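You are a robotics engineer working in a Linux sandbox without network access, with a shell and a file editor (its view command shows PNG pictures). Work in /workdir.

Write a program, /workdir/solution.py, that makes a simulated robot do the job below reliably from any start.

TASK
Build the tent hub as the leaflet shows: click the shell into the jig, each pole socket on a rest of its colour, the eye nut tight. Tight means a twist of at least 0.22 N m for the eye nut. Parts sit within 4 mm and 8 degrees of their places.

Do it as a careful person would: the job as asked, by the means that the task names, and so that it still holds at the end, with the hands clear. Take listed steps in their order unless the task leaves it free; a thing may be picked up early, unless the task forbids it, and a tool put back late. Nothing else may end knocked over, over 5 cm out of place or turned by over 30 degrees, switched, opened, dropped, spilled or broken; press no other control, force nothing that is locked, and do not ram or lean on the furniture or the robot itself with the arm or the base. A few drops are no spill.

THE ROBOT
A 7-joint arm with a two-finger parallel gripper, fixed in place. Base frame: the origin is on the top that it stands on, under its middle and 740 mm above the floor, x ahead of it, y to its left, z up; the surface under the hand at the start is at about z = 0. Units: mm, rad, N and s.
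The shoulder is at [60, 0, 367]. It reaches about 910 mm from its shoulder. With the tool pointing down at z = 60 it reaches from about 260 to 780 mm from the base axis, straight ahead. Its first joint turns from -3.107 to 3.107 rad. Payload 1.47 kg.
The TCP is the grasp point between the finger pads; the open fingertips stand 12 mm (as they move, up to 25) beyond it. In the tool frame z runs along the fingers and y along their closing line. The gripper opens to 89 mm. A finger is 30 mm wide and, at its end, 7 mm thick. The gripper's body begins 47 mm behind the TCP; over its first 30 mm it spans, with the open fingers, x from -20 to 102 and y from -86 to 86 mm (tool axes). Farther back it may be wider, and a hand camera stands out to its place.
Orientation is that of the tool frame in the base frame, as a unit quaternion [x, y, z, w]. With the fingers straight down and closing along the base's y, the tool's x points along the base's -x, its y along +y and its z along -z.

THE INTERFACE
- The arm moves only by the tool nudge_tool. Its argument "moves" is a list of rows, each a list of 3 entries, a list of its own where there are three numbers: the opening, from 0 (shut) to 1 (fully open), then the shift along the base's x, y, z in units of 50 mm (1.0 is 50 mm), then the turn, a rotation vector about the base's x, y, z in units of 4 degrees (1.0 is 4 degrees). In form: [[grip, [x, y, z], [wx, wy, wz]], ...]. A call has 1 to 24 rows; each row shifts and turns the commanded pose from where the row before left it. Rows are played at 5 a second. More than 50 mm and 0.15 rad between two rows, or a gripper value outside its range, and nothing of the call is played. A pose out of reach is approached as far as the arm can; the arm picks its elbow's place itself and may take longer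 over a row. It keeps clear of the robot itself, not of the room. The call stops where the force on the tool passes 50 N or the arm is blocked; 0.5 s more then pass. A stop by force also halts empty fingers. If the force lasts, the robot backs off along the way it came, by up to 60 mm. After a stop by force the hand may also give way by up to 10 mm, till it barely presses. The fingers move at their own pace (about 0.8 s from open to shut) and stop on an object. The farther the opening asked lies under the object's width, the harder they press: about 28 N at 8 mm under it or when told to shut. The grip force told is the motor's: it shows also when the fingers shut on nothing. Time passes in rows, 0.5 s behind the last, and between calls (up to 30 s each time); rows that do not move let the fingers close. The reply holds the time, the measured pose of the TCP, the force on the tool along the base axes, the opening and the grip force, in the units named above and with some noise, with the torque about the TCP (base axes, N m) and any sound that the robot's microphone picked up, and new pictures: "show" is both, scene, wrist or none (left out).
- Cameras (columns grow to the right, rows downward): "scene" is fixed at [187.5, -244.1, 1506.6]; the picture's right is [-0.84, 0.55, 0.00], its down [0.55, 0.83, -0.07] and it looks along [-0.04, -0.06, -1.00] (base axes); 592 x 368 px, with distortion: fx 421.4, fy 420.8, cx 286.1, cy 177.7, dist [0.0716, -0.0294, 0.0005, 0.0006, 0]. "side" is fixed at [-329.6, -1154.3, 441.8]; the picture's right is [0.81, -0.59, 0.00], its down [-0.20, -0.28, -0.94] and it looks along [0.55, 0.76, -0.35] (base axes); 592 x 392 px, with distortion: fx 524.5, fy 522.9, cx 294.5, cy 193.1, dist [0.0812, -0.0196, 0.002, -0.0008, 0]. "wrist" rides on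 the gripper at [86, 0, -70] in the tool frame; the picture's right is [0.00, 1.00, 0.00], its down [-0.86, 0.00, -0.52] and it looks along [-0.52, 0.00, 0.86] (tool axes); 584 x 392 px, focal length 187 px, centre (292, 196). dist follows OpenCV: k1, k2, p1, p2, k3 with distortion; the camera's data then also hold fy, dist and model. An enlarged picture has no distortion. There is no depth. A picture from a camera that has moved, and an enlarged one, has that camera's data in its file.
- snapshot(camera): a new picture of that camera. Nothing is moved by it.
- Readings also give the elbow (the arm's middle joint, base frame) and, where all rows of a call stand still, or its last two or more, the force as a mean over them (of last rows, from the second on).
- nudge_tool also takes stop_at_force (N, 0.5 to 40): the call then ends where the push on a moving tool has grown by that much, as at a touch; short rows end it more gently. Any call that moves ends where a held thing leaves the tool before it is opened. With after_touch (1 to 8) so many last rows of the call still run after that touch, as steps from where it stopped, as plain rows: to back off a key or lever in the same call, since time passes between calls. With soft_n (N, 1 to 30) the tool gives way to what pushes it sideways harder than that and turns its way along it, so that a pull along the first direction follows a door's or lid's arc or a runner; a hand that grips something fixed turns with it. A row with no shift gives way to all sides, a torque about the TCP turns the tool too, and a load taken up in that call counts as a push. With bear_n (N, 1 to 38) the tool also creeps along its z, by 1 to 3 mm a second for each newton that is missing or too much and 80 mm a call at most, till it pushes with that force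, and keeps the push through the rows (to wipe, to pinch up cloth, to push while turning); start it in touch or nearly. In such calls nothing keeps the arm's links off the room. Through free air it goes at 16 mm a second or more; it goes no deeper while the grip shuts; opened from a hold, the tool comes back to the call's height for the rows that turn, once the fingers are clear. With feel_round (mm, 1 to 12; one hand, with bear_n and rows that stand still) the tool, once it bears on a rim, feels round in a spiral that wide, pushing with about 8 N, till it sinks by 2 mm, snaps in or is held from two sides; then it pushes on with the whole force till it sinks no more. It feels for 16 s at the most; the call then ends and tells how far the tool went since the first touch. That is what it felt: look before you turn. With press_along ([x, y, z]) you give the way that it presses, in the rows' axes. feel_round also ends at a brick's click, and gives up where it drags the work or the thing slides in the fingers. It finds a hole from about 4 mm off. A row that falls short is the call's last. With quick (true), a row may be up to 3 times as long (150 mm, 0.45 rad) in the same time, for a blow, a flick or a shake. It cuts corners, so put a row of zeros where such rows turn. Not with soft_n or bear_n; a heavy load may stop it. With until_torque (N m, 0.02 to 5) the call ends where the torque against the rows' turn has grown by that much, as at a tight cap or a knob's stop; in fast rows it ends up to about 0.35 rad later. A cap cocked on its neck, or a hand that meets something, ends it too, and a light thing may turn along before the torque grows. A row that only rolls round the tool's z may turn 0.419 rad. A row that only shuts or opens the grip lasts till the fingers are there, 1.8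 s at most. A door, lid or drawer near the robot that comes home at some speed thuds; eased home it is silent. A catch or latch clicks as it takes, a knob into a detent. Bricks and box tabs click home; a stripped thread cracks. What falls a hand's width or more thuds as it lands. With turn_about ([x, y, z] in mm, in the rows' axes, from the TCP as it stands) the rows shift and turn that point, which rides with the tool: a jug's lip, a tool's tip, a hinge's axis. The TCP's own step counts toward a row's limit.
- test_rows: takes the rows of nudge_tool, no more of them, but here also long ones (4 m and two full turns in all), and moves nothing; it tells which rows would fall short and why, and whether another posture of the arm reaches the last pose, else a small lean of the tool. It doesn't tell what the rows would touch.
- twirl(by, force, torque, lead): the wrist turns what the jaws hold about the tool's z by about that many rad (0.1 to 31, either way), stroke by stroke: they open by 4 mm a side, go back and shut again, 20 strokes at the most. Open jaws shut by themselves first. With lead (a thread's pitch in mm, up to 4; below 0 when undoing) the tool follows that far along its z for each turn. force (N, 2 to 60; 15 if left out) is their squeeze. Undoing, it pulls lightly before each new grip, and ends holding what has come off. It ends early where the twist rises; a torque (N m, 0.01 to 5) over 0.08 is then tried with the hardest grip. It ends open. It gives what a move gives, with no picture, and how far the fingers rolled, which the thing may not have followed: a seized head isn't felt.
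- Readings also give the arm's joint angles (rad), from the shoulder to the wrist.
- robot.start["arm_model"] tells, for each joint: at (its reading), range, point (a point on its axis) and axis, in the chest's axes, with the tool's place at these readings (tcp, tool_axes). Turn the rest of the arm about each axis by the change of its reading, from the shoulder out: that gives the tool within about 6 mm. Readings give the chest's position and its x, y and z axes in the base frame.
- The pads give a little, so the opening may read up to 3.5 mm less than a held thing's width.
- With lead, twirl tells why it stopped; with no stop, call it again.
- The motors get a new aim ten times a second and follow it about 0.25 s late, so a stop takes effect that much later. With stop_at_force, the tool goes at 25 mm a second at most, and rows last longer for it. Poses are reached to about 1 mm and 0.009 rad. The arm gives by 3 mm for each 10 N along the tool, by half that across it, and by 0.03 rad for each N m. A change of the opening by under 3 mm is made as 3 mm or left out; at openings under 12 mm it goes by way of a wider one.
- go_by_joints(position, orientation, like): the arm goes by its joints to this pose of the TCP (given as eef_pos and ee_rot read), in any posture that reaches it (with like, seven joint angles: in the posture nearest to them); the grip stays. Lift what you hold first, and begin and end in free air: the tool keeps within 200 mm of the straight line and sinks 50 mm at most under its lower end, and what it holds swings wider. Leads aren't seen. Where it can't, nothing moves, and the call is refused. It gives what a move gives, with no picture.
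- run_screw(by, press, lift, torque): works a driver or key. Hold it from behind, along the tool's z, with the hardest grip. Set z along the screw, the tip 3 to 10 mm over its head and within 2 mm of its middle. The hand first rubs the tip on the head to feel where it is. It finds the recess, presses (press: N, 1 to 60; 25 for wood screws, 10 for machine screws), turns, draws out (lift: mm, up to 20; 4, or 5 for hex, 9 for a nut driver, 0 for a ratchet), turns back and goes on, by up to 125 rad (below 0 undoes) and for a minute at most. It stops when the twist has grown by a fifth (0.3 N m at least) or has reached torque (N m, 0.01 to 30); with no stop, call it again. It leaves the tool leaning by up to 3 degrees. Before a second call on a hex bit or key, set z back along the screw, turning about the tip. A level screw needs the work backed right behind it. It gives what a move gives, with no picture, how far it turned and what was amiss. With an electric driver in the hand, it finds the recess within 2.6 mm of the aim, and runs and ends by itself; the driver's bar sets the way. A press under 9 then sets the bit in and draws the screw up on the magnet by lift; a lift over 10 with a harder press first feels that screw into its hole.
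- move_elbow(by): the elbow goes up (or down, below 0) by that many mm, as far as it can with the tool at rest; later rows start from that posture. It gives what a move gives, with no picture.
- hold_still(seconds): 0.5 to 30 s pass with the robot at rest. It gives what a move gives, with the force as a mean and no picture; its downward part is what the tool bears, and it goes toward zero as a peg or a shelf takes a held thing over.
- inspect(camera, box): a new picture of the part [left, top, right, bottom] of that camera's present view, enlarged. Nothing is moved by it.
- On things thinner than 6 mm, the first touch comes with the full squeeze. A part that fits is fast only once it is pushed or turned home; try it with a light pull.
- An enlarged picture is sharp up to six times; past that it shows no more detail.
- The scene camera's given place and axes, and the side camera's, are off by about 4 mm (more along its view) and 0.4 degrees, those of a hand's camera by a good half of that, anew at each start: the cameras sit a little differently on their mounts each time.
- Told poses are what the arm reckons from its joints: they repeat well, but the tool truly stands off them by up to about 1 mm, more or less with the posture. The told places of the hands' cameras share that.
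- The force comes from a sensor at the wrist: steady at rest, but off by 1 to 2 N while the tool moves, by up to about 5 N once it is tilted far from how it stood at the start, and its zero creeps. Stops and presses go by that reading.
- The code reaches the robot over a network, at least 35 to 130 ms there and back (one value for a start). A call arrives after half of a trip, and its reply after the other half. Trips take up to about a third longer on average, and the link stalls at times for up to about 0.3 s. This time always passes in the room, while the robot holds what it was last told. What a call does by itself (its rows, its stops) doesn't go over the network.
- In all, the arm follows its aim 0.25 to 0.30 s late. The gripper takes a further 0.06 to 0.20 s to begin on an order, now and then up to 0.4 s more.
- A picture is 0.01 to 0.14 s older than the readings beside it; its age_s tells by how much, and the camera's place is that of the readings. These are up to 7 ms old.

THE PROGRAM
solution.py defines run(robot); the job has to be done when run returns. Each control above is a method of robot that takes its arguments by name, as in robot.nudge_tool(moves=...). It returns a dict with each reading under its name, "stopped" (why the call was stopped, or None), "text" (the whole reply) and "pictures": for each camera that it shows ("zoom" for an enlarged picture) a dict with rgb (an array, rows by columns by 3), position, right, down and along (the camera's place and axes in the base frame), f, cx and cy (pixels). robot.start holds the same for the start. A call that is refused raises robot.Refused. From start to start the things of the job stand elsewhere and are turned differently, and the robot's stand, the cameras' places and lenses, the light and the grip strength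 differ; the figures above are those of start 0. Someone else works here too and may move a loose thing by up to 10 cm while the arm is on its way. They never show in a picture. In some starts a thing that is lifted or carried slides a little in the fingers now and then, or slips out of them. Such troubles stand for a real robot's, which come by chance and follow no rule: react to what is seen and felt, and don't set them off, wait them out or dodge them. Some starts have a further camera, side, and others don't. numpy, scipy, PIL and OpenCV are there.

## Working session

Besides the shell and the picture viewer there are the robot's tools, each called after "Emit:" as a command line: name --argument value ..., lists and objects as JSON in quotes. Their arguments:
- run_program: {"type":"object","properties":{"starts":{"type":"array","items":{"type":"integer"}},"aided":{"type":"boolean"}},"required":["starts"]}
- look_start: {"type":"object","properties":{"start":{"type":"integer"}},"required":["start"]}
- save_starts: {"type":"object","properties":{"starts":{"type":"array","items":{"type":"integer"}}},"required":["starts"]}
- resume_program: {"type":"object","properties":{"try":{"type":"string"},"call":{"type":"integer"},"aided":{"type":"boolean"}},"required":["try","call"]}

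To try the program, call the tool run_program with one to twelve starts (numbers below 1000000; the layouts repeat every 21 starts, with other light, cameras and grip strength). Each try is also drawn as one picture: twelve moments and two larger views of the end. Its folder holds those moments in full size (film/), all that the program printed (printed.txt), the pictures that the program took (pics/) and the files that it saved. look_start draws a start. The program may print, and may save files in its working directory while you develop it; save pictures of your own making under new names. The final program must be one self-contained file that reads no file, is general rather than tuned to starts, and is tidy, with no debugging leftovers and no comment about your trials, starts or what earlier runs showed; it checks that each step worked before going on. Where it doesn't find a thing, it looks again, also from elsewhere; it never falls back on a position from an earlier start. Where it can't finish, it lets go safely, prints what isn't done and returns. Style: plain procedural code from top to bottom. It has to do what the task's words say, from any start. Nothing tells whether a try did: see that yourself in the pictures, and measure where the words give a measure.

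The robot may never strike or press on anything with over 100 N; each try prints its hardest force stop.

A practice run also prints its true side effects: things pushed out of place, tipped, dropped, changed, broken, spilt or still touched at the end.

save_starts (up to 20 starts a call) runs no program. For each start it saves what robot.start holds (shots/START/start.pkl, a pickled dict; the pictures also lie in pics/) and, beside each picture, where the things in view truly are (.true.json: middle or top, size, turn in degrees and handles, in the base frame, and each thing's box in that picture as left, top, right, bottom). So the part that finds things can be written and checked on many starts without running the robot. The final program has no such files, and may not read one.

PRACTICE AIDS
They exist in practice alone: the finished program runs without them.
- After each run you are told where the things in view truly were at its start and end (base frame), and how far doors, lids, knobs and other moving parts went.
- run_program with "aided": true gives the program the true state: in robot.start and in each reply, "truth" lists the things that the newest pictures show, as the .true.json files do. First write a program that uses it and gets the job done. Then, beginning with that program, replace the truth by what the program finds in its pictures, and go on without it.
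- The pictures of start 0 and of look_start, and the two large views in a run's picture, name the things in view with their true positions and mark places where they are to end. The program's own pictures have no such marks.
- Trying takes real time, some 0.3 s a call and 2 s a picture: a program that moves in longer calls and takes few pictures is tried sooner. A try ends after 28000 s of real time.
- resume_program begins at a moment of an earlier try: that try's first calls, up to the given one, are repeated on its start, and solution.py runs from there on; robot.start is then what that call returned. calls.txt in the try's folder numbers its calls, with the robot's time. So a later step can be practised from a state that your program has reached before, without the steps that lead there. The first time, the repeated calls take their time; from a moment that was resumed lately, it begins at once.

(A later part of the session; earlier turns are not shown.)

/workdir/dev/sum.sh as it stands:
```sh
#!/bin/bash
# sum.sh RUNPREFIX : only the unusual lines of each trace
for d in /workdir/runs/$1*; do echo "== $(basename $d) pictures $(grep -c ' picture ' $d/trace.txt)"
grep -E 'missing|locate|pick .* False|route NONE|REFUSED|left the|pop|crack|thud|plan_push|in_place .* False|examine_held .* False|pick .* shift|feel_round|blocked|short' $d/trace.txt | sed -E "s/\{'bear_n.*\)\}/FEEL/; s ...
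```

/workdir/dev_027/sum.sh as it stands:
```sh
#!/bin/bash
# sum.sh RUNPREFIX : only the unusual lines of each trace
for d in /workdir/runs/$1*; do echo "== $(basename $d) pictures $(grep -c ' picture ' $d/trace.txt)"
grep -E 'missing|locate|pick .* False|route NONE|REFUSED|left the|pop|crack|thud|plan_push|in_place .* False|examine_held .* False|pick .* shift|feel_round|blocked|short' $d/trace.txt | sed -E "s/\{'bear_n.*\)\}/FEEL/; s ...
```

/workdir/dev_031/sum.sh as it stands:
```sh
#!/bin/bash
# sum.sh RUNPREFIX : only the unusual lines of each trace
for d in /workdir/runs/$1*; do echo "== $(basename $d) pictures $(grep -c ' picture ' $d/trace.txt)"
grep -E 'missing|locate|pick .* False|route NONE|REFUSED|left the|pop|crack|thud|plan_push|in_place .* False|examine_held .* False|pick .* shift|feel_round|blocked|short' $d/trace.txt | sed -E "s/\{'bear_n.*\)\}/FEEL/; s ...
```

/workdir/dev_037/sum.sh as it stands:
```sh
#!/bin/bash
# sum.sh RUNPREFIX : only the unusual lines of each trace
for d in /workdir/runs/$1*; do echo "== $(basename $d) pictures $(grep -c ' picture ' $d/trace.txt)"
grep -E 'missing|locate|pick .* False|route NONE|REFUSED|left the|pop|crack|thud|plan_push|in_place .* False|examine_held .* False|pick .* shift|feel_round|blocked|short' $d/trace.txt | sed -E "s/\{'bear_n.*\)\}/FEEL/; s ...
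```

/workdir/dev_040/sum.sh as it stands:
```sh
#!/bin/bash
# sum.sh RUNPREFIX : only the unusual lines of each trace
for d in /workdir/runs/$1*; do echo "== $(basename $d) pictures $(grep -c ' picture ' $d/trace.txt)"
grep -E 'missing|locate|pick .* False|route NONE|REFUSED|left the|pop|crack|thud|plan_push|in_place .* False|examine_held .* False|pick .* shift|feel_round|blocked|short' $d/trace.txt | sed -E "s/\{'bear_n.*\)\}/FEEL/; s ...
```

```bash
cd /workdir; cat dev/p6_find.py
```

```text
# ---------------------------------------------------------------- knowing where things are

# The parts in the leaflet's order: how many there are, and the mark above which a sighting is trusted.
PARTS = {'shell': (1, 0.36), 'buffer ring': (1, 0.6), 'red socket': (2, 0.45), 'blue socket': (4, 0.45),
         'cover': (1, 0.66), 'washer': (1, 0.57), 'eye nut': (1, 0.41)}
# How far a dropped part's axis may lean from upright, and how it may be turned about that axis (degrees).
RESTING = {'shell': ((0, 14, 28), range(0, 60, 8)), 'buffer ring': (range(0, 91, 18), [0]),
           'red socket': (range(54, 127, 12), [0]), 'blue socket': (range(54, 127, 12), [0]),
           'cover': (range(0, 41, 10), [0]), 'washer': (range(0, 91, 18), [0]), 'eye nut': ((0, 68, 86, 104, 122), (65, 90, 115))}
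FLAT = [20, 20, 0.05, 0.001, 0.001, 0.3]
LEVEL = [5, 5, 0.05, 0.002, 0.002, 0.3], (5, 3, 2, 1.2, 0.8)
LOOSE = [5, 5, 5, 0.2, 0.2, 0.2], (5, 4, 3, 2, 1.5, 1, 0.8)


def station(place, spin=0, pitch=0):
    """The tool pointing down, its camera turned by the spin from outward and raised by the pitch (degrees)."""
    return (frame(place, (heading(outward(place)) + spin * DEG) * Z) @ frame(turn=np.pi * X) @ frame(turn=pitch * DEG * Y))


def vantage(place, height, spin):
    """A pose in easy reach, over the place or near it, in which the tool points at the place."""
    spot = SHOULDER + np.clip(radius(place), 320, 600) * outward(place) + height * Z
    lean = np.cross(-Z, unit(place * [1, 1, 0] - spot))
    return moved(station(spot, spin), turn=lean)


def jig_pose():
    return things_named('jig')[0]['pose']


def grounded(places):
    """The places, set on the table, the jig or the socket rest."""
    places = places * [1, 1, 0]
    for thing in things_named('jig') + things_named('socket rest'):
        plate = MODELS[thing['name']]['shape'][:1]
        places[depth(plate, put(inv(thing['pose']), places + Z)) < 0, 2] = plate[0]['corners'][:, 2].max()
    return places


def find_jig(robot):
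    """Look for the jig from above the start, then from further places. Gives its rough pose and the views."""
    views = []
    lift(robot, max(380 - state['tool'][2, 3], 0))
    first = state['tool']
    for swing, inward in ((0, 0), (0, 1), (25, 1), (-25, 1), (55, 1), (-55, 1)):
        if inward:
            place = SHOULDER + put(frame(turn=swing * DEG * Z), 330 * outward(first[:3, 3])) + 420 * Z
            travel(robot, station(place, (heading(first[:3, 0]) - heading(outward(first[:3, 3]))) / DEG))
        views += [take(robot, camera, np.zeros(2), 1) for camera in ('scene', 'wrist')]
        fits = [fit([view], 'jig', pose, FLAT, (8, 5, 3, 2)) for view in views[-2:]
                for _, pose in search([view], 'jig', grid(800, 6) + SHOULDER, 6)]
        if fits and max(good for _, good in fits) > 0.33:
            return max(fits, key=lambda result: result[1])[0], views
    raise RuntimeError('the jig was not found')


def learn_room(robot):
    """Find the jig and the leaflet, calibrate the wrist camera on the jig and read the colours of its rests."""
    jig, views = find_jig(robot)
    centre = jig[:3, 3]
    spin = np.angle(np.exp(1j * (heading(state['tool'][:3, 0]) - heading(outward(state['tool'][:3, 3]))))) / DEG
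    travel(robot, station(centre + 380 * Z, spin))
    places = grid(300, 8)
    for spin, pitch in ((0, 18), (80, 15), (-80, 15), (150, 15)):
        travel(robot, station(centre + 380 * Z, spin, pitch))
        views += [take(robot, camera, np.zeros(2), 1) for camera in ('scene', 'wrist')]
        found = search(views[-5:], 'leaflet', centre + places[np.linalg.norm(places, axis=1) > 125], 8, facing=centre)
        leaflet = fit(views[-5:], 'leaflet', found[0][1], FLAT, (12, 8, 5, 3))[0]
        if max(quality(view, 'leaflet', leaflet) * share_seen(view, 'leaflet', leaflet) for view in views) > 0.33:
            break
    else:
        raise RuntimeError('the leaflet was not found')
    state['things'] += [dict(name='leaflet', pose=leaflet), dict(name='jig', pose=jig)]

    close = []
    for spin, pitch, height in ((0, 18, 150), (-95, 0, 130), (95, 0, 130), (0, 0, 90)):
        if travel(robot, station(centre + height * Z, spin, pitch)):
            close.append(look(robot, put(jig, corners_of('jig')), 25))
    found = search(close, 'jig', centre + grid(36, 3), 3) if len(close) > 2 else []
    if found:
        jig, state['fix']['wrist'] = calibrate(close, found[0][1])
    if not found or np.median([quality(view, 'jig', jig) for view in close]) < 0.25:
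        raise RuntimeError('the jig could not be measured')
    things_named('jig')[0]['pose'] = jig
    rests = put(jig, 104 * around(SIXTHS[:, None] + np.linspace(-0.12, 0.12, 7)) + 17 * Z)
    colours = np.sum([sample(view['rgb'], project(view, rests)) * in_sight(view, rests)[..., None] for view in close], (0, 2))
    reds = np.argsort(colours[:, 2] / colours[:, 0])[:2]
    state['rests'] = ['red socket' if i in reds else 'blue socket' for i in range(6)]


def missing():
    return [name for name, (count, _) in PARTS.items() if len(things_named(name)) < count]


def forget(thing):
    state['things'] = others(thing)
    state['lost'][thing['name']] = middle_of(thing['name'], thing['pose']) * [1, 1, 0]


def overlaps(name, pose, margin=5):
    """Whether a part at this pose would be where another one is known to be."""
    def inside(a, b):
        return np.mean(depth(MODELS[a[0]]['shape'], put(inv(a[1]) @ b[1], MODELS[b[0]]['painted'])) < margin) > 0.3
    return any(inside((t['name'], t['pose']), (name, pose)) or inside((name, pose), (t['name'], t['pose']))
               for t in state['things'] if t['name'] in PARTS)


def adopt(sightings, lowest):
    for mark, name, pose in sorted(sightings, key=lambda sighting: -sighting[0]):
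        middle = middle_of(name, pose)
        doubted = any(name == other and np.linalg.norm((middle - place)[:2]) < 15 for other, place in state['doubted'])
        if mark > lowest + 0.1 * doubted and name in missing() and not overlaps(name, pose):
            state['things'].append(dict(name=name, pose=pose))
            if abs(middle[2]) < 12 and not grounded(middle[None])[0, 2]:
                state['table'].append(middle)


def scan(view):
    """Sightings of the missing parts in a view, as (mark, name, pose)."""
    places = jig_pose()[:3, 3] + grid(640, 3)
    places = places[(radius(places) < 950) & in_sight(view, places)]
    sightings = []
    for name in missing():
        for score, pose in search([view], name, grounded(places), 3, 2 * PARTS[name][0] + 1):
            pose, good = fit([view], name, pose, [5, 5, 0.3, 0.01, 0.01, 0.3], (4, 3, 2, 1.5))
            sightings.append(((score + good) / 2 - PARTS[name][1] - max(0.85 - share_seen(view, name, pose), 0), name, pose))
    return sightings


def find_board(view):
    """Keep the best sighting of the socket rest, which is in the way of the fingers."""
    places = grid(480, 6)
    for score, pose in search([view], 'socket rest', jig_pose()[:3, 3] + places[np.linalg.norm(places, axis=1) > 170], 6):
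        pose, good = max((fit([view], 'socket rest', pose @ frame(turn=turn * Z), FLAT, (8, 5, 3, 2)) for turn in (0, np.pi)),
                         key=lambda result: result[1])
        if (score + good) / 2 > max([0.42] + [t['mark'] for t in things_named('socket rest')]):
            state['things'] = [t for t in state['things'] if t['name'] != 'socket rest']
            state['things'].append(dict(name='socket rest', pose=pose, mark=(score + good) / 2))


def survey(robot, wanted, spin=0):
    """Look over the table patch by patch, from several places and with both cameras, till the wanted parts are found."""
    table, sightings = things_named('leaflet')[0]['pose'].copy(), []
    table[:3, 3] = jig_pose()[:3, 3]
    patches = put(table, [(x, y, 0) for x in (0, -220, 220, -440, 440) for y in (-140, 100)])
    for along, turn, camera in ((-300, 0, 'wrist'), (0, 0, 'wrist'), (300, 0, 'wrist'), (300, 0, 'scene'),
                                (-300, 90, 'scene'), (-300, 90, 'wrist'), (300, -90, 'wrist')):
        place = put(table, along * X)
        board_sure = state['surveyed'] or any(t['mark'] > 0.55 for t in things_named('socket rest'))
        if board_sure and not set(wanted) & set(missing()):
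            break
        if not travel(robot, vantage(place, 360, spin + turn)):
            continue
        if not board_sure:
            find_board(take(robot, camera, np.zeros(2), 1))
        for patch in patches:
            near = abs(put(inv(table), patch)[0] - along) < 170
            if set(wanted) & set(missing()) and in_sight(camera_view(camera), patch[None])[0] and near == (camera == 'wrist'):
                sightings += scan(look(robot, patch[None], 165, camera))
                adopt(sightings, 0)
    adopt(sightings, -0.1)
    state['surveyed'] = True


def likely_places(views, name, centre):
    """The places round the centre where a part can rest and the views show its colour and some edges."""
    places = np.vstack([centre + grid(150, 3) + height * Z for height in range(0, 84, 4)])
    room = room_near(centre, 1, state['things'])
    places = places[(places[:, 2] < 30) | (clearance(room, places[:, None] - 25 * Z, 0) < MODELS[name]['size'])]
    for thing in state['things']:
        places = places[depth(MODELS[thing['name']]['shape'], put(inv(thing['pose']), places)) > -1]
    marks = []
    for view in views:
        colour, edges = (cv2.GaussianBlur(np.float32(image), (0, 0), 6 / pixel_size(view, centre))
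                         for image in (tinted(name, view['rgb']), np.linalg.norm(edge_field(view, 1), axis=-1)))
        marks.append(map_coordinates(colour * edges, project(view, places).T[::-1], order=1))
    return places[np.argsort(-np.sqrt(marks).mean(0))[:6000]]


def any_attitudes(name):
    """The ways in which a part may have come to rest, with its middle at the origin."""
    leans, spins = RESTING[name]
    middle, step = frame(-middle_of(name, np.eye(4))), 5 / MODELS[name]['size']
    return [frame(turn=turn * Z) @ frame(turn=lean * DEG * Y) @ frame(turn=spin * DEG * Z) @ middle
            for lean in leans for spin in (spins if lean or name != 'eye nut' else range(0, 180, 12))
            for turn in np.linspace(0, 2 * np.pi, int(2 * np.pi * np.sin(lean * DEG) / step) + 1, endpoint=False)]


def locate(views, name, centre):
    """The best sighting of a part that lies anyhow near the centre, as (mark, name, pose)."""
    sightings = [(-1, name, None)]
    for view in views:
        view['screens'] += [(MODELS[t['name']]['shape'], t['pose']) for t in state['things'] if t['name'] in PARTS]
        for twin in things_named(name):
            pixels = project(view, put(twin['pose'], corners_of(name))).round().clip(-9999, 9999)
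            cv2.fillConvexPoly(view['rgb'], cv2.convexHull(np.int32(pixels)), 0)
    for _, pose in search(views, name, likely_places(views, name, centre), 3, 10, any_attitudes(name)):
        pose = fit(views, name, pose, [8, 8, 8, 0.3, 0.3, 0.3], (5, 4, 3, 3, 2, 1.5, 1))[0]
        marks = [quality(view, name, pose) * min(share_seen(view, name, pose) / 0.7, 1) for view in views]
        sunk = max(-put(pose, corners_of(name))[:, 2].min(), 0)
        if sunk < 6 and not overlaps(name, pose, 1):
            sightings.append((np.mean(marks) - min(PARTS[name][1], 0.55), name, moved(pose, sunk * Z)))
    return max(sightings, key=lambda sighting: sighting[0])


def knocked_away(views):
    """Update the loose parts that the views show. Those that have left their places are forgotten; gives their names."""
    names = []
    for thing in [t for t in state['things'] if t['name'] in PARTS and 'seated' not in t]:
        fits = [refit(view, thing, 0) for view in views if share_seen(view, thing['name'], thing['pose']) > 0.8]
        thing['pose'], good = max(fits, key=lambda result: result[1], default=(thing['pose'], 1))
        if good < 0.28:
            forget(thing)
            names.append(thing['name'])
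    return names


def seek(robot, name, attempt):
    """Look for a missing part, and for any that it has knocked away, from three sides of the place where it was lost;
    then over the whole table."""
    place, spin, wanted, views = state['lost'].get(name), (0, 40, -40)[attempt % 3], [name], []
    state['opening'] = 89
    for turn in (100, 0, -100):
        if place is not None and travel(robot, vantage(place, 220, spin + turn)):
            stay(robot)
            views.append(look(robot, place[None], 150))
    if len(views) > 1:
        wanted += knocked_away(views)
        for other in wanted:
            mark, _, pose = locate(views, other, place)
            if mark > -0.1:
                state['things'].append(dict(name=other, pose=pose))
    if set(wanted) & set(missing()):
        survey(robot, wanted, spin)


def shine(view, socket, unseen=0.03):
    """How much fine light and shade there is where a socket at this pose has its steel ball."""
    ball = put(socket, -40.2 * Z)
    if not in_sight(view, ball[None] + 9 * Z)[0]:
        return unseen
    tone, scale = view['tone'].mean(2), pixel_size(view, ball)
    detail = cv2.GaussianBlur(tone, (0, 0), 0.7 / scale) - cv2.GaussianBlur(tone, (0, 0), 3 / scale)
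    return np.sqrt(np.mean(sample(detail, project(view, ball) + grid(7, 0.7)[None, :, :2] / scale) ** 2))


def refit(view, thing, reach):
    """The best pose of a thing near where it was, and the quality of that fit."""
    name, pose = thing['name'], thing['pose']
    starts = [(pose, 0.04)]
    if name == 'socket rest':
        starts = [(pose @ frame(x * X, turn * Z), 0.06 * (x == 0) + 0.02 * (turn == 0)) for x in (0, -41, 41) for turn in (0, np.pi)]
    elif reach:
        starts += [(start, 0) for _, start in search([view], name, grounded(middle_of(name, pose) + grid(reach, 2)), 2, 3)]
    fits = [(*fit([view], name, start, *LEVEL), bonus) for start, bonus in starts]
    pose, good, _ = max(fits, key=lambda result: result[1] + result[2])
    if reach and 'socket' in name:
        ends = (pose, good, 0.04), (*fit([view], name, pose @ frame(32.3 * Z, np.pi * Y), *LEVEL), 0)
        pose, good, _ = max(ends, key=lambda end: end[1] + end[2] + 5 * min(shine(view, end[0]), 0.05))
    if name != 'socket rest':
        loose, better = fit([view], name, pose, *LOOSE)
        sunk = max(-put(loose, corners_of(name))[:, 2].min(), 0)
        leans = np.linalg.norm(loose[2, :3] - pose[2, :3]) > 4 * DEG
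        if better > good + (0.06 if leans and sunk < 2 else 0.17):
            return moved(loose, sunk * Z), better
    return pose, good


def examine(robot, thing):
    """Look closely at a loose part and at its neighbours. A part that isn't there is forgotten."""
    name = thing['name']
    view = look(robot, put(thing['pose'], corners_of(name)), 40)
    pose, good = refit(view, thing, 30)
    glare = np.mean(sample(view['rgb'], edges_of(view, name, pose, 2)[1][None]).min(-1) > 245)
    if good < 0.28 * (1 - glare) or share_seen(view, name, pose) < 0.4:
        state['doubted'].append((name, middle_of(name, thing['pose'])))
        forget(thing)
        return False
    thing['pose'] = pose
    for other in others(thing):
        if other['name'] in (*PARTS, 'socket rest') and not other.get('seated') and share_seen(view, other['name'], other['pose']) > 0.45:
            pose, good = refit(view, other, 0)
            if good > (0.25 if other['name'] == 'socket rest' else 0.35):
                other['pose'] = pose
    return True


def alike(pose, seat):
    return np.linalg.norm((pose - seat)[:3, 3]) < 3.5 and pose[:3, 2] @ seat[:3, 2] > np.cos(6 * DEG)


def in_place(robot, thing, seat):
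    """Whether a picture shows the part in its seat, and not missing, reversed or cocked on the post."""
    name, least = thing['name'], 0.3
    view = look(robot, put(seat, corners_of(name)), 20)
    view['screens'] += [(MODELS[t['name']]['shape'], t['pose']) for t in others(thing) if t.get('seated')]
    view['edges only'] = True
    if 'socket' not in name:
        cocked = max(fit([view], name, moved(seat, 10 * Z, 0.45 * way), *LOOSE)[1] for way in around(SIXTHS))
        least = max(0.45, cocked - 0.2)
    pose, good = fit([view], name, seat, [3, 3, 0.2, 0.01, 0.01, 0.05], (4, 3, 2, 1.2, 0.8))
    return good > least and alike(pose, seat) and ('socket' not in name or shine(view, pose, 1) > 0.05)


def examine_held(robot):
    """Measure how the held part sits in the fingers. Tells whether it was seen there."""
    name, pose = state['held']['name'], inv(state['grip'])
    view = look(robot, put(state['tool'] @ pose, corners_of(name)), 10)
    stretch = np.diag([1, GRIPS[name][0] / state['width'] if name == 'buffer ring' else 1, 1, 1])
    view.update({'pose': stretch @ state['mount'] @ state['fix']['wrist'], 'edges only': True,
                 'screens': [(hand_shape(state['width'])[1:], stretch)]})
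    sunk = [fit([view], name, moved(pose, -slide * state['tool'][2, :3]), [0.2] * 3 + [0.005] * 3, (1.5, 1, 0.7, 0.5))
            for slide in np.arange(0, 13, 1.5)]
    snug, good = max(sunk, key=lambda result: result[1] + 0.04 * (result is sunk[0]))
    shifts, pad = grid(15, 1.5)[:, [0, 2, 1]], (fingertip(state['width']) - 5) * Z
    starts = []
    for pitch in np.arange(-30, 31, 6) * DEG:
        turned = frame(pad, pitch * Y) @ frame(-pad) @ pose
        scores = agreement(view, name, turned, shifts, 1.5) - 0.008 * np.linalg.norm(shifts, axis=1)
        starts.append((scores.max(), moved(turned, shifts[scores.argmax()])))
    starts = [snug] + [start for _, start in sorted(starts, key=lambda start: -start[0])[:3]]
    slid, better = max((fit([view], name, start, [1, 0.5, 1, 0.02, 0.05, 0.05], (2.5, 1.5, 1, 0.7, 0.5)) for start in starts),
                       key=lambda result: result[1] - 0.012 * np.linalg.norm(gap(pose, result[0])[0]))
    if max(good, better) > 0.25:
        state['grip'] = inv(slid if better > good + 0.1 else snug)
    return max(good, better) > 0.25
```

```bash
cd /workdir; cat dev/p7_task.py dev/p8_run.py
```

```text
# ---------------------------------------------------------------- handling the parts

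STEPS = (['shell'], ['buffer ring'], ['red socket', 'blue socket'], ['cover'], ['washer'], ['eye nut'])
FASTENED = ('shell', 'eye nut')
PITCH = 1.25
THREAD = 7.2
TWIST = 0.33
GIVE = 0.2
FORK = 13
# How high over its place a part is lined up, just before it can meet anything.
ENTRY = {'shell': 17, 'buffer ring': 51, 'red socket': 24, 'blue socket': 24, 'cover': 42, 'washer': 24, 'eye nut': 18}


def holding():
    return state['held'] is not None and abs(state['width'] - state['held_width']) < 2.5 and state['reply']['grasp_force'] > 3


def grasp(robot, thing):
    """Shut the fingers on the part between them: gently on rubber, and on a round socket, which jaws that snap shut
    can shoot out. Tells whether the part is there."""
    width, height, _ = GRIPS[kind_of(thing)]
    soft = thing['name'] == 'buffer ring'
    set_opening(robot, width - 4 if soft or 'socket' in thing['name'] else 0)
    part = inv(state['tool']) @ thing['pose']
    part[1, 3] -= put(part, height * Z)[1]
    state.update(held=thing, held_width=width - 1.5 * soft, grip=inv(part))
    if not holding():
        state['held'] = None
    return holding()


def found_seated(thing):
    """Mark a part that needs no push or twist as seated, if it lies in one of its seats."""
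    if thing['name'] not in FASTENED:
        for pose in seats_for(thing['name']):
            if alike(thing['pose'], pose):
                thing.update(pose=pose, seated=True)
    return 'seated' in thing


def pick(robot, thing, errand):
    """Go over a part, look at it closely and take it. Tells whether it is in the hand."""
    looks = 0
    for _ in range(5):
        _, pose, joints, opening = plan_pick(thing, errand)
        if pose is None:
            return False
        hover = moved(pose, HOVER * Z)
        shift, turn = gap(state['tool'], hover)
        state['opening'] = opening
        if looks and np.linalg.norm(shift) < 45 and np.linalg.norm(turn) < 0.5:
            break
        if travel(robot, hover, joints):
            stay(robot)
            looks, before = looks + 1, thing['pose']
            if not examine(robot, thing) or found_seated(thing):
                return False
            if looks > 2 and alike(thing['pose'], before):
                break
    else:
        return False
    state['tried'].append(pose)
    move(robot, [hover])
    if abs(state['width'] - opening) > 1.5:
        stay(robot)
    above = moved(pose, 20 * Z)
    if move(robot, [above], 10, stop_at_force=6):
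        settle(robot, above, above[:3, 3])
        sink = 5.5 * (kind_of(thing) == 'eye nut')  # its flat eye is taken with the fingertips right down on the table
        if not lift(robot, pose[2, 3] - sink - state['tool'][2, 3], step=2.5, stop_at_force=4):
            lift(robot, 1)
    if state['tool'][2, 3] < pose[2, 3] + 4 and grasp(robot, thing):
        lift(robot, 35, step=10)
        return True
    set_opening(robot, opening)
    lift(robot, HOVER)
    thing['misses'] = thing.get('misses', 0) + 1
    if thing['misses'] == 3:
        forget(thing)
    return False


def let_go(robot):
    """Open the fingers and draw them up, noting where the part was left."""
    state['held']['pose'] = state['tool'] @ inv(state['grip'])
    state['held'] = None
    set_opening(robot, state['width'] + 8)
    lift(robot, HOVER, step=12)


def put_aside(robot):
    """Give up the part that was taken, to look for it anew. If it is still in the fingers, however it sits there,
    it is first lowered over a free spot till it touches."""
    thing, tool = state['held'], state['tool']
    if stay(robot)['grasp_force'] > 3 and state['width'] > 3:
        place = put(tool, fingertip(state['width']) * Z) * [1, 1, 0]
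        for spot in free_spots(thing):
            turn = (heading(outward(spot)) - heading(outward(place))) * Z
            if travel(robot, frame(spot + max(100 - tool[2, 3], 0) * Z, turn) @ frame(-place) @ tool):
                break
        lift(robot, -state['tool'][2, 3], step=4, stop_at_force=4)
        let_go(robot)
    else:
        thing['pose'], state['held'] = tool @ inv(state['grip']), None
    forget(thing)


def hover_for(target):
    """The tool's pose with the held part over its target, but drawn away from the robot's stand where that is near."""
    part = moved(target, HOVER * Z)
    room = depth(MODELS['stand']['shape'], put(part, corners_of(state['held']['name']))).min()
    return moved(part, max(20 - room, 0) * outward(part[:3, 3])) @ state['grip']


def carry(robot, errand):
    """Bring the held part over its target and measure it there. Gives the target, or None."""
    targets, looked = targets_for(state['held'], errand), False
    for _ in range(5):
        wrist, weight = (-2.6, 4) if (state['held']['name'], errand) == ('eye nut', 'seat') else (state['joints'][6], 0.5)
        choices = (set_down_choices(state['held_width'], state['grip'], targets)
                   or set_down_choices(state['held_width'], state['grip'], targets, -1 if errand == 'seat' else -4))
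        if not choices or not holding():
            return None
        _, target, joints = min(choices, key=lambda choice: choice[0] + weight * abs(choice[2][6] - wrist))
        hover = hover_for(target)
        shift, turn = gap(state['tool'], hover)
        if looked and np.linalg.norm(shift) < 25 and np.linalg.norm(turn) < 0.3:
            return target
        looked = travel(robot, hover, joints) and holding()
        if looked:
            examine_held(robot)
    return None


def height_over(target):
    return (state['tool'] @ inv(state['grip']) - target)[2, 3]


def set_down(robot, target, entry):
    """Line the held part up at the entry height and lower it till it touches."""
    above = moved(target @ state['grip'], entry * Z)
    move(robot, [hover_for(target)])
    state['weight'] = state['force'][2]
    if move(robot, [above], 10, stop_at_force=8):
        settle(robot, above, target[:3, 3] + entry * Z)
        lift(robot, -entry - 3, step=0.9 if state['held']['name'] == 'eye nut' else 2.2, stop_at_force=4)


def put_on_table(robot, errand):
    """Stand the held part up, or lay it down, on a free spot."""
    for _ in range(3):
        target = carry(robot, errand)
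        if target is None:
            return
        set_down(robot, target, 12)
        if holding() and height_over(target) < 5:
            thing = state['held']
            let_go(robot)
            axis = thing['pose'][:3, 2]
            if errand == 'stand':
                thing['pose'] = moved(thing['pose'], -thing['pose'][2, 3] * Z, np.cross(axis, Z))
            thing['shifted'] = True
            return


def push(robot, thing):
    """Slide a part that can't be gripped into the open with the shut fingers. Tells whether that could be tried."""
    state['opening'] = 89
    if not any(travel(robot, vantage(middle_of(thing['name'], thing['pose']), 150, spin)) for spin in (0, 90, -90)):
        return False
    stay(robot)
    if not examine(robot, thing):
        return False
    if np.isfinite(plan_pick(thing, 'shift')[0]):
        return True
    set_opening(robot, 0)
    plan = plan_push(thing)
    if plan is None or not travel(robot, moved(plan[0], HOVER * Z), plan[1]):
        return False
    first, _, last = plan
    way = (last - first)[:3, 3]
    state['tried'].append(first)
    if not move(robot, [first], 3, stop_at_force=4):
        lift(robot, -1.3)
    move(robot, [moved(state['aim'], way)], 4, stop_at_force=8)
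    thing['pose'] = moved(thing['pose'], 0.7 * (state['tool'] - first)[:3, 3] * [1, 1, 0])
    move(robot, [moved(state['aim'], 3 * (Z - unit(way)))])
    lift(robot, HOVER, step=12)
    return True


def is_fast(robot):
    """Try what the fingers grip with a light pull, less than the hub's weight if the shell is not clicked in."""
    rest, width = state['tool'], state['width']
    move(robot, [rest])
    for _ in range(10):
        if state['force'][2] < state['weight'] - (3 if state['clicked'] else 1.6):
            return move(robot, [rest])
        if state['tool'][2, 3] > rest[2, 3] + 1.5 or abs(state['width'] - width) > 2:
            break
        lift(robot, 0.6)
    return False


def click_in(robot):
    """Press the shell home, giving way to the side. Tells whether it was heard to snap in."""
    for _ in range(20):
        move(robot, [moved(state['aim'], GIVE * state['force'] * [1, 1, 0] - 1.5 * Z)])
        if state['clicked'] or state['force'][2] > 36:
            break
    move(robot, [state['tool']])
    return state['clicked']


def wind(robot, angle, swing, offset=np.zeros(3), **options):
    """Turn the nut down its thread, giving way to what pushes the hand. The offset leads from the nut's axis
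    to the tool, in the tool's axes. Tells whether the nut ran freely."""
    count = int(np.ceil(angle / 0.8))
    for _ in range(count):
        turn, arm = -angle / count * Z, state['tool'][:3, :3] @ offset
        shift = put(frame(turn=turn), arm) - arm + PITCH * turn / 2 / np.pi + GIVE * np.clip(state['force'] - 1.5 * Z, -4, 4)
        if not move(robot, [moved(state['aim'], shift, turn)], swing=swing, **options):
            return False
    return True


def start_thread(robot):
    """Turn the nut, lightly pressed on the stud. Tells whether the thread has caught."""
    lift(robot, -1)
    wind(robot, 2.2 - state['joints'][6], 0.14, -inv(state['grip'])[:3, 3], until_torque=0.15)
    return is_fast(robot)


def goes_home(robot, target):
    """Get the held part, which touches near its seat, to stay there. Tells whether that worked."""
    name = state['held']['name']
    if name == 'eye nut':
        return height_over(target) > 4 and start_thread(robot)
    if 'socket' in name:
        return -4 < height_over(target) < 7
    slack = 6.5 if name == 'shell' else 3
    if height_over(target) > slack:
        stay(robot, 2, bear_n=8, feel_round=3, press_along=[0, 0, -1])
        state['aim'] = moved(state['tool'], -2 * GIVE * state['force'])
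        move(robot, [state['tool']])
    return height_over(target) < slack and holding() and (name != 'shell' or click_in(robot) and is_fast(robot))


def straddle(robot, foot):
    """Turn the open hand back by half a turn and set the fingers round the nut's eye, with some play,
    so that they turn it like a fork and can't lever the shell out of the jig."""
    _, height, below = GRIPS['standing nut']
    pose = frame(foot + (height - below + fingertip(FORK)) * Z, (heading(state['tool'][:3, 1]) - np.pi / 2) * Z) @ frame(turn=np.pi * Y)
    move(robot, [moved(pose, turn=turn * Z) for turn in np.linspace(0, np.pi * (state['joints'][6] > 0.4), 4)], swing=0.14)
    set_opening(robot, FORK)


def tighten(robot, foot):
    """Run the started nut down in half turns, then grip it and twist it tight. A shell that has popped out is pressed
    home again through the tight nut. The foot is the middle of the nut's lower face; gives that point at the end."""
    set_opening(robot, 52)
    for _ in range(24):
        straddle(robot, foot)
        first, zero = state['joints'][6], state['reply']['torque'][2]
        free = wind(robot, 2 - first, 0.066, until_torque=0.1)
        move(robot, [moved(state['aim'], turn=(FORK - GRIPS['standing nut'][0]) / 30 * Z)])
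        if not free:
            set_opening(robot, 0)
            for _ in range(45):
                if state['reply']['torque'][2] - zero < TWIST:
                    wind(robot, 0.02, 0.02)
        tight = not free and state['reply']['torque'][2] - zero >= TWIST
        if tight and not (state['clicked'] or any(click_in(robot) for _ in range(3))):
            raise RuntimeError('the shell has come loose from the jig')
        foot = np.append(state['aim'][:2, 3], foot[2] - PITCH * (state['joints'][6] - first) / 2 / np.pi)
        set_opening(robot, 52)
        if tight and state['clicked']:
            return foot
    raise RuntimeError('the eye nut does not get tight')


def seat(robot):
    """Put the held part in its place on the jig and let go."""
    thing, name = state['held'], state['held']['name']
    for _ in range(3):
        target = carry(robot, 'seat')
        if target is None:
            return
        set_down(robot, target, ENTRY[name])
        if holding() and goes_home(robot, target):
            break
        move(robot, [moved(state['aim'], max(ENTRY[name] - height_over(target), 0) * Z), hover_for(target)], 10)
    else:
        return
    if name == 'eye nut':
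        state['held'] = None
        end = tighten(robot, np.append((state['tool'] @ inv(state['grip']))[:2, 3], target[2, 3] + THREAD))
        lift(robot, HOVER, step=12)
        if abs(end[2] - target[2, 3]) > 3.5:
            raise RuntimeError('the eye nut has jammed before its seat')
    else:
        let_go(robot)
    state['aim'] = state['tool']
    if name == 'shell':
        jig_pose()[:2, 3] = target[:2, 3] = (target[:2, 3] + thing['pose'][:2, 3]) / 2
    if name == 'buffer ring':
        target = seats_for(name)[0]
    if name in FASTENED or in_place(robot, thing, target):
        thing.update(pose=target, seated=True)


def next_errand(loose):
    """The loose part that is easiest to go on with, and what to do with it."""
    plans = []
    for thing in loose:
        errand = 'stand' if kind_of(thing) == 'eye nut' else 'seat'
        plans.append((plan_pick(thing, errand)[0], thing, errand))
    cost, thing, errand = min(plans, key=lambda plan: plan[0])
    if cost < 14 or np.isfinite(cost) and thing.get('shifted'):
        return thing, errand
    shift, other = min(((plan_pick(t, 'shift')[0], t) for t in loose), key=lambda plan: plan[0])
    if np.isfinite(shift):
        return other, 'shift'
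    return thing, errand if np.isfinite(cost) else 'push'


def handle(robot, thing, errand):
    """Do one errand with a part. A part that slips away or can't be got at is forgotten, to be looked for anew."""
    if errand == 'push':
        if not push(robot, thing):
            forget(thing)
    elif pick(robot, thing, errand):
        if errand == 'seat':
            seat(robot)
        if holding():
            put_on_table(robot, 'shift' if errand == 'seat' else errand)
        if state['held']:
            put_aside(robot)


def mount(robot, name):
    """Bring all parts of one kind into their places."""
    fruitless = 0
    for _ in range(12 + 4 * PARTS[name][0]):
        loose = [t for t in things_named(name) if 'seated' not in t]
        if name in missing() and not (fruitless and loose):
            seek(robot, name, fruitless)
            fruitless = fruitless + 1 if name in missing() else 0
            if fruitless == 3:
                raise RuntimeError(f'the {name} was not found')
        elif loose:
            handle(robot, *next_errand(loose))
        else:
            return
    raise RuntimeError(f'the {name} could not be fitted')


def stay_seated(robot, names):
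    """Look at the parts of these kinds once more, from above. One that is not in its seat is forgotten."""
    doubtful = [thing for name in names for thing in things_named(name) if name not in FASTENED]
    state['opening'] = 89
    for spin in (0, 90, -90, 45):
        if doubtful and travel(robot, station(jig_pose()[:3, 3] + 150 * Z, spin, 12)):
            stay(robot)
            doubtful = [thing for thing in doubtful if not in_place(robot, thing, thing['pose'])]
    for thing in doubtful:
        forget(thing)
    return not doubtful


def do_step(robot, names):
    """Do one step of the leaflet, and again if its parts do not stay in their seats."""
    for _ in range(3):
        for name in names:
            mount(robot, name)
        if stay_seated(robot, names):
            return
    raise RuntimeError('a part does not stay in its seat')


def begin(robot):
    start, wrist = robot.start, robot.start['pictures']['wrist']
    state.clear()
    state.update(bias=np.zeros(3), clicked=False)
    note(start)
    state['bias'] = wrist['position'] - put(state['tool'], WRIST_CAMERA)
    note(start)
    state.update(arm=start['arm_model'], chest=frame(start['chest position']), aim=state['tool'], opening=89.0,
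                 held=None, refused=[], tried=[], doubted=[], lost={}, table=[], things=[dict(name='stand', pose=np.eye(4))],
                 cameras=start['pictures'], fix={camera: np.eye(4) for camera in start['pictures']},
                 mount=inv(state['tool']) @ axes_of(wrist), surveyed=False)


def withdraw(robot):
    """Set down what is still held and raise the hand clear of the work."""
    if state['held']:
        put_aside(robot)
    set_opening(robot, max(state['opening'], state['width'] + 8))
    lift(robot, max(220 - state['tool'][2, 3], 0))


def run(robot):
    begin(robot)
    steps = list(STEPS)
    try:
        learn_room(robot)
        survey(robot, PARTS)
        while steps:
            do_step(robot, steps[0])
            steps.pop(0)
        print('The tent hub is built and the eye nut is tight.')
    except (RuntimeError, robot.Refused) as trouble:
        print(f"Stopped: {trouble}. Not done: {', '.join(sum(steps, []))}.")
    withdraw(robot)
```

```bash
cd /workdir; N=60 dev/sum.sh 050_start94; N=40 dev/sum.sh 050_start95; grep -n CHECKPOINT runs/050_start94/trace.txt | cut -c1-150
```

```text
== 050_start94 pictures 166
  > survey missing [] (38.7s)
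  > pick shell seat False
  > locate shell mark 0.13 [ 707.5 -217.4    0.1] tilt 0.4 yaw 13.3 (32.2s)
48 go_by   t153 [ 589.9 -141.8  120.2] F [0.1, 0.4, -0.6] T -0.01 w 0.0 22.7 [-0.25  0.56 -0.02  1.92  0.03  0.67  0.86] DROP
  > locate shell mark 0.12 [ 671.1 -132.9    2. ] tilt 6.7 yaw -22.7 (32.4s)
106 nudge 2 FEEL t265 [ 524.4 -113.6   57.9] F [0.2, 0.5, 0.7] T 0.0 w 35.6 7.8  stopped in row 2: it sank and bears again, or is held from t mean for
  > plan_pick blue socket seat cost inf False op None
  > plan_pick blue socket shift cost 5.0 [ 735.  -129.5   26. ] tilt 0.0 yaw -99.9 op 29.8
  > plan_pick blue socket shift cost 10.9 [186.9 147.9  40.8] tilt 42.2 yaw 64.1 op 29.8
  > plan_pick blue socket shift cost 5.0 [ 735.  -129.5   26. ] tilt 0.0 yaw -99.9 op 29.8
  > plan_pick blue socket shift cost 3.5 [ 734.6 -130.3   26. ] tilt 0.0 yaw -99.6 op 29.8
  > pick blue socket shift True
  > plan_pick blue socket seat cost inf False op None
  > plan_pick blue socket shift cost inf False op None
  > plan_pick blue socket shift cost 11.0 [186.9 147.9  40.8] tilt 42.2 yaw 64.1 op 29.8
  > plan_pick blue socket shift cost 9.2 [186.7 147.5  40.8] tilt 42.2 yaw 64.0 op 29.8
  > pick blue socket shift True
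  > plan_pick blue socket seat cost inf False op None
473 go_by   t851 [541.2 -37.4 100.6] F [1.2, 0.4, -0.4] T 0.0 w 13.3 0.1 [-0.05  0.44 -0.02  2.18 -0.01  0.52 -1.37] DROP
  > locate blue socket mark -0.26 [526.6 111.5  37.3] tilt 58.2 yaw 136.8
  > survey missing []
  > plan_pick blue socket seat cost inf False op None
== 050_start95 pictures 89
  > survey missing [] (33.4s)
  > pick shell seat False
  > locate shell mark 0.13 [ 613.8 -303.3    0.1] tilt 0.3 yaw 41.5 (44.5s)
54 nudge 2 FEEL t176 [451.8 -40.5  64.7] F [-7.4, 1.0, 9.8] T -0.03 w 14.1 27.6   mean force: [-1.43, -0.86, 7.15] | the tool went since the first tou
82 nudge 2 FEEL t228 [450.3 -40.9  56.8] F [-1.4, -0.6, 1.3] T 0.0 w 35.5 8.4  stopped in row 2: it sank and bears again, or is held from t mean force
461 nudge 2 FEEL t832 [451.  -41.7  80.6] F [3.5, 1.9, -1.2] T 0.02 w 30.1 27.7   mean force: [-1.56, -1.2, 6.54] | the tool went since the first touc
623 nudge 2  t1182 [451.4 -42.7 107.2] F [0.1, 0.6, -0.8] T 0.0 w 12.8 0.1  stopped in row 2: DROP
40:CHECKPOINT handle shell call 27
60:CHECKPOINT handle shell call 39
92:CHECKPOINT handle shell call 58
131:CHECKPOINT handle buffer ring call 88
167:CHECKPOINT handle red socket call 113
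193:CHECKPOINT handle red socket call 129
228:CHECKPOINT handle blue socket call 149
280:CHECKPOINT handle blue socket call 184
335:CHECKPOINT handle blue socket call 221
367:CHECKPOINT handle blue socket call 242
421:CHECKPOINT handle blue socket call 279
482:CHECKPOINT handle blue socket call 323
541:CHECKPOINT handle blue socket call 365
600:CHECKPOINT handle blue socket call 407
636:CHECKPOINT handle blue socket call 429
666:CHECKPOINT handle blue socket call 447
693:CHECKPOINT handle blue socket call 464
737:CHECKPOINT handle blue socket call 491
802:CHECKPOINT handle blue socket call 541
853:CHECKPOINT handle blue socket call 577
911:CHECKPOINT handle blue socket call 620
965:CHECKPOINT handle blue socket call 659
1023:CHECKPOINT handle blue socket call 701
1077:CHECKPOINT handle blue socket call 740
1126:CHECKPOINT handle blue socket call 773
1182:CHECKPOINT handle blue socket call 814
1235:CHECKPOINT handle blue socket call 851
1286:CHECKPOINT handle blue socket call 886
1334:CHECKPOINT handle blue socket call 919
1382:CHECKPOINT handle blue socket call 952
1445:CHECKPOINT handle blue socket call 998
1499:CHECKPOINT handle blue socket call 1037
1552:CHECKPOINT handle blue socket call 1075
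```

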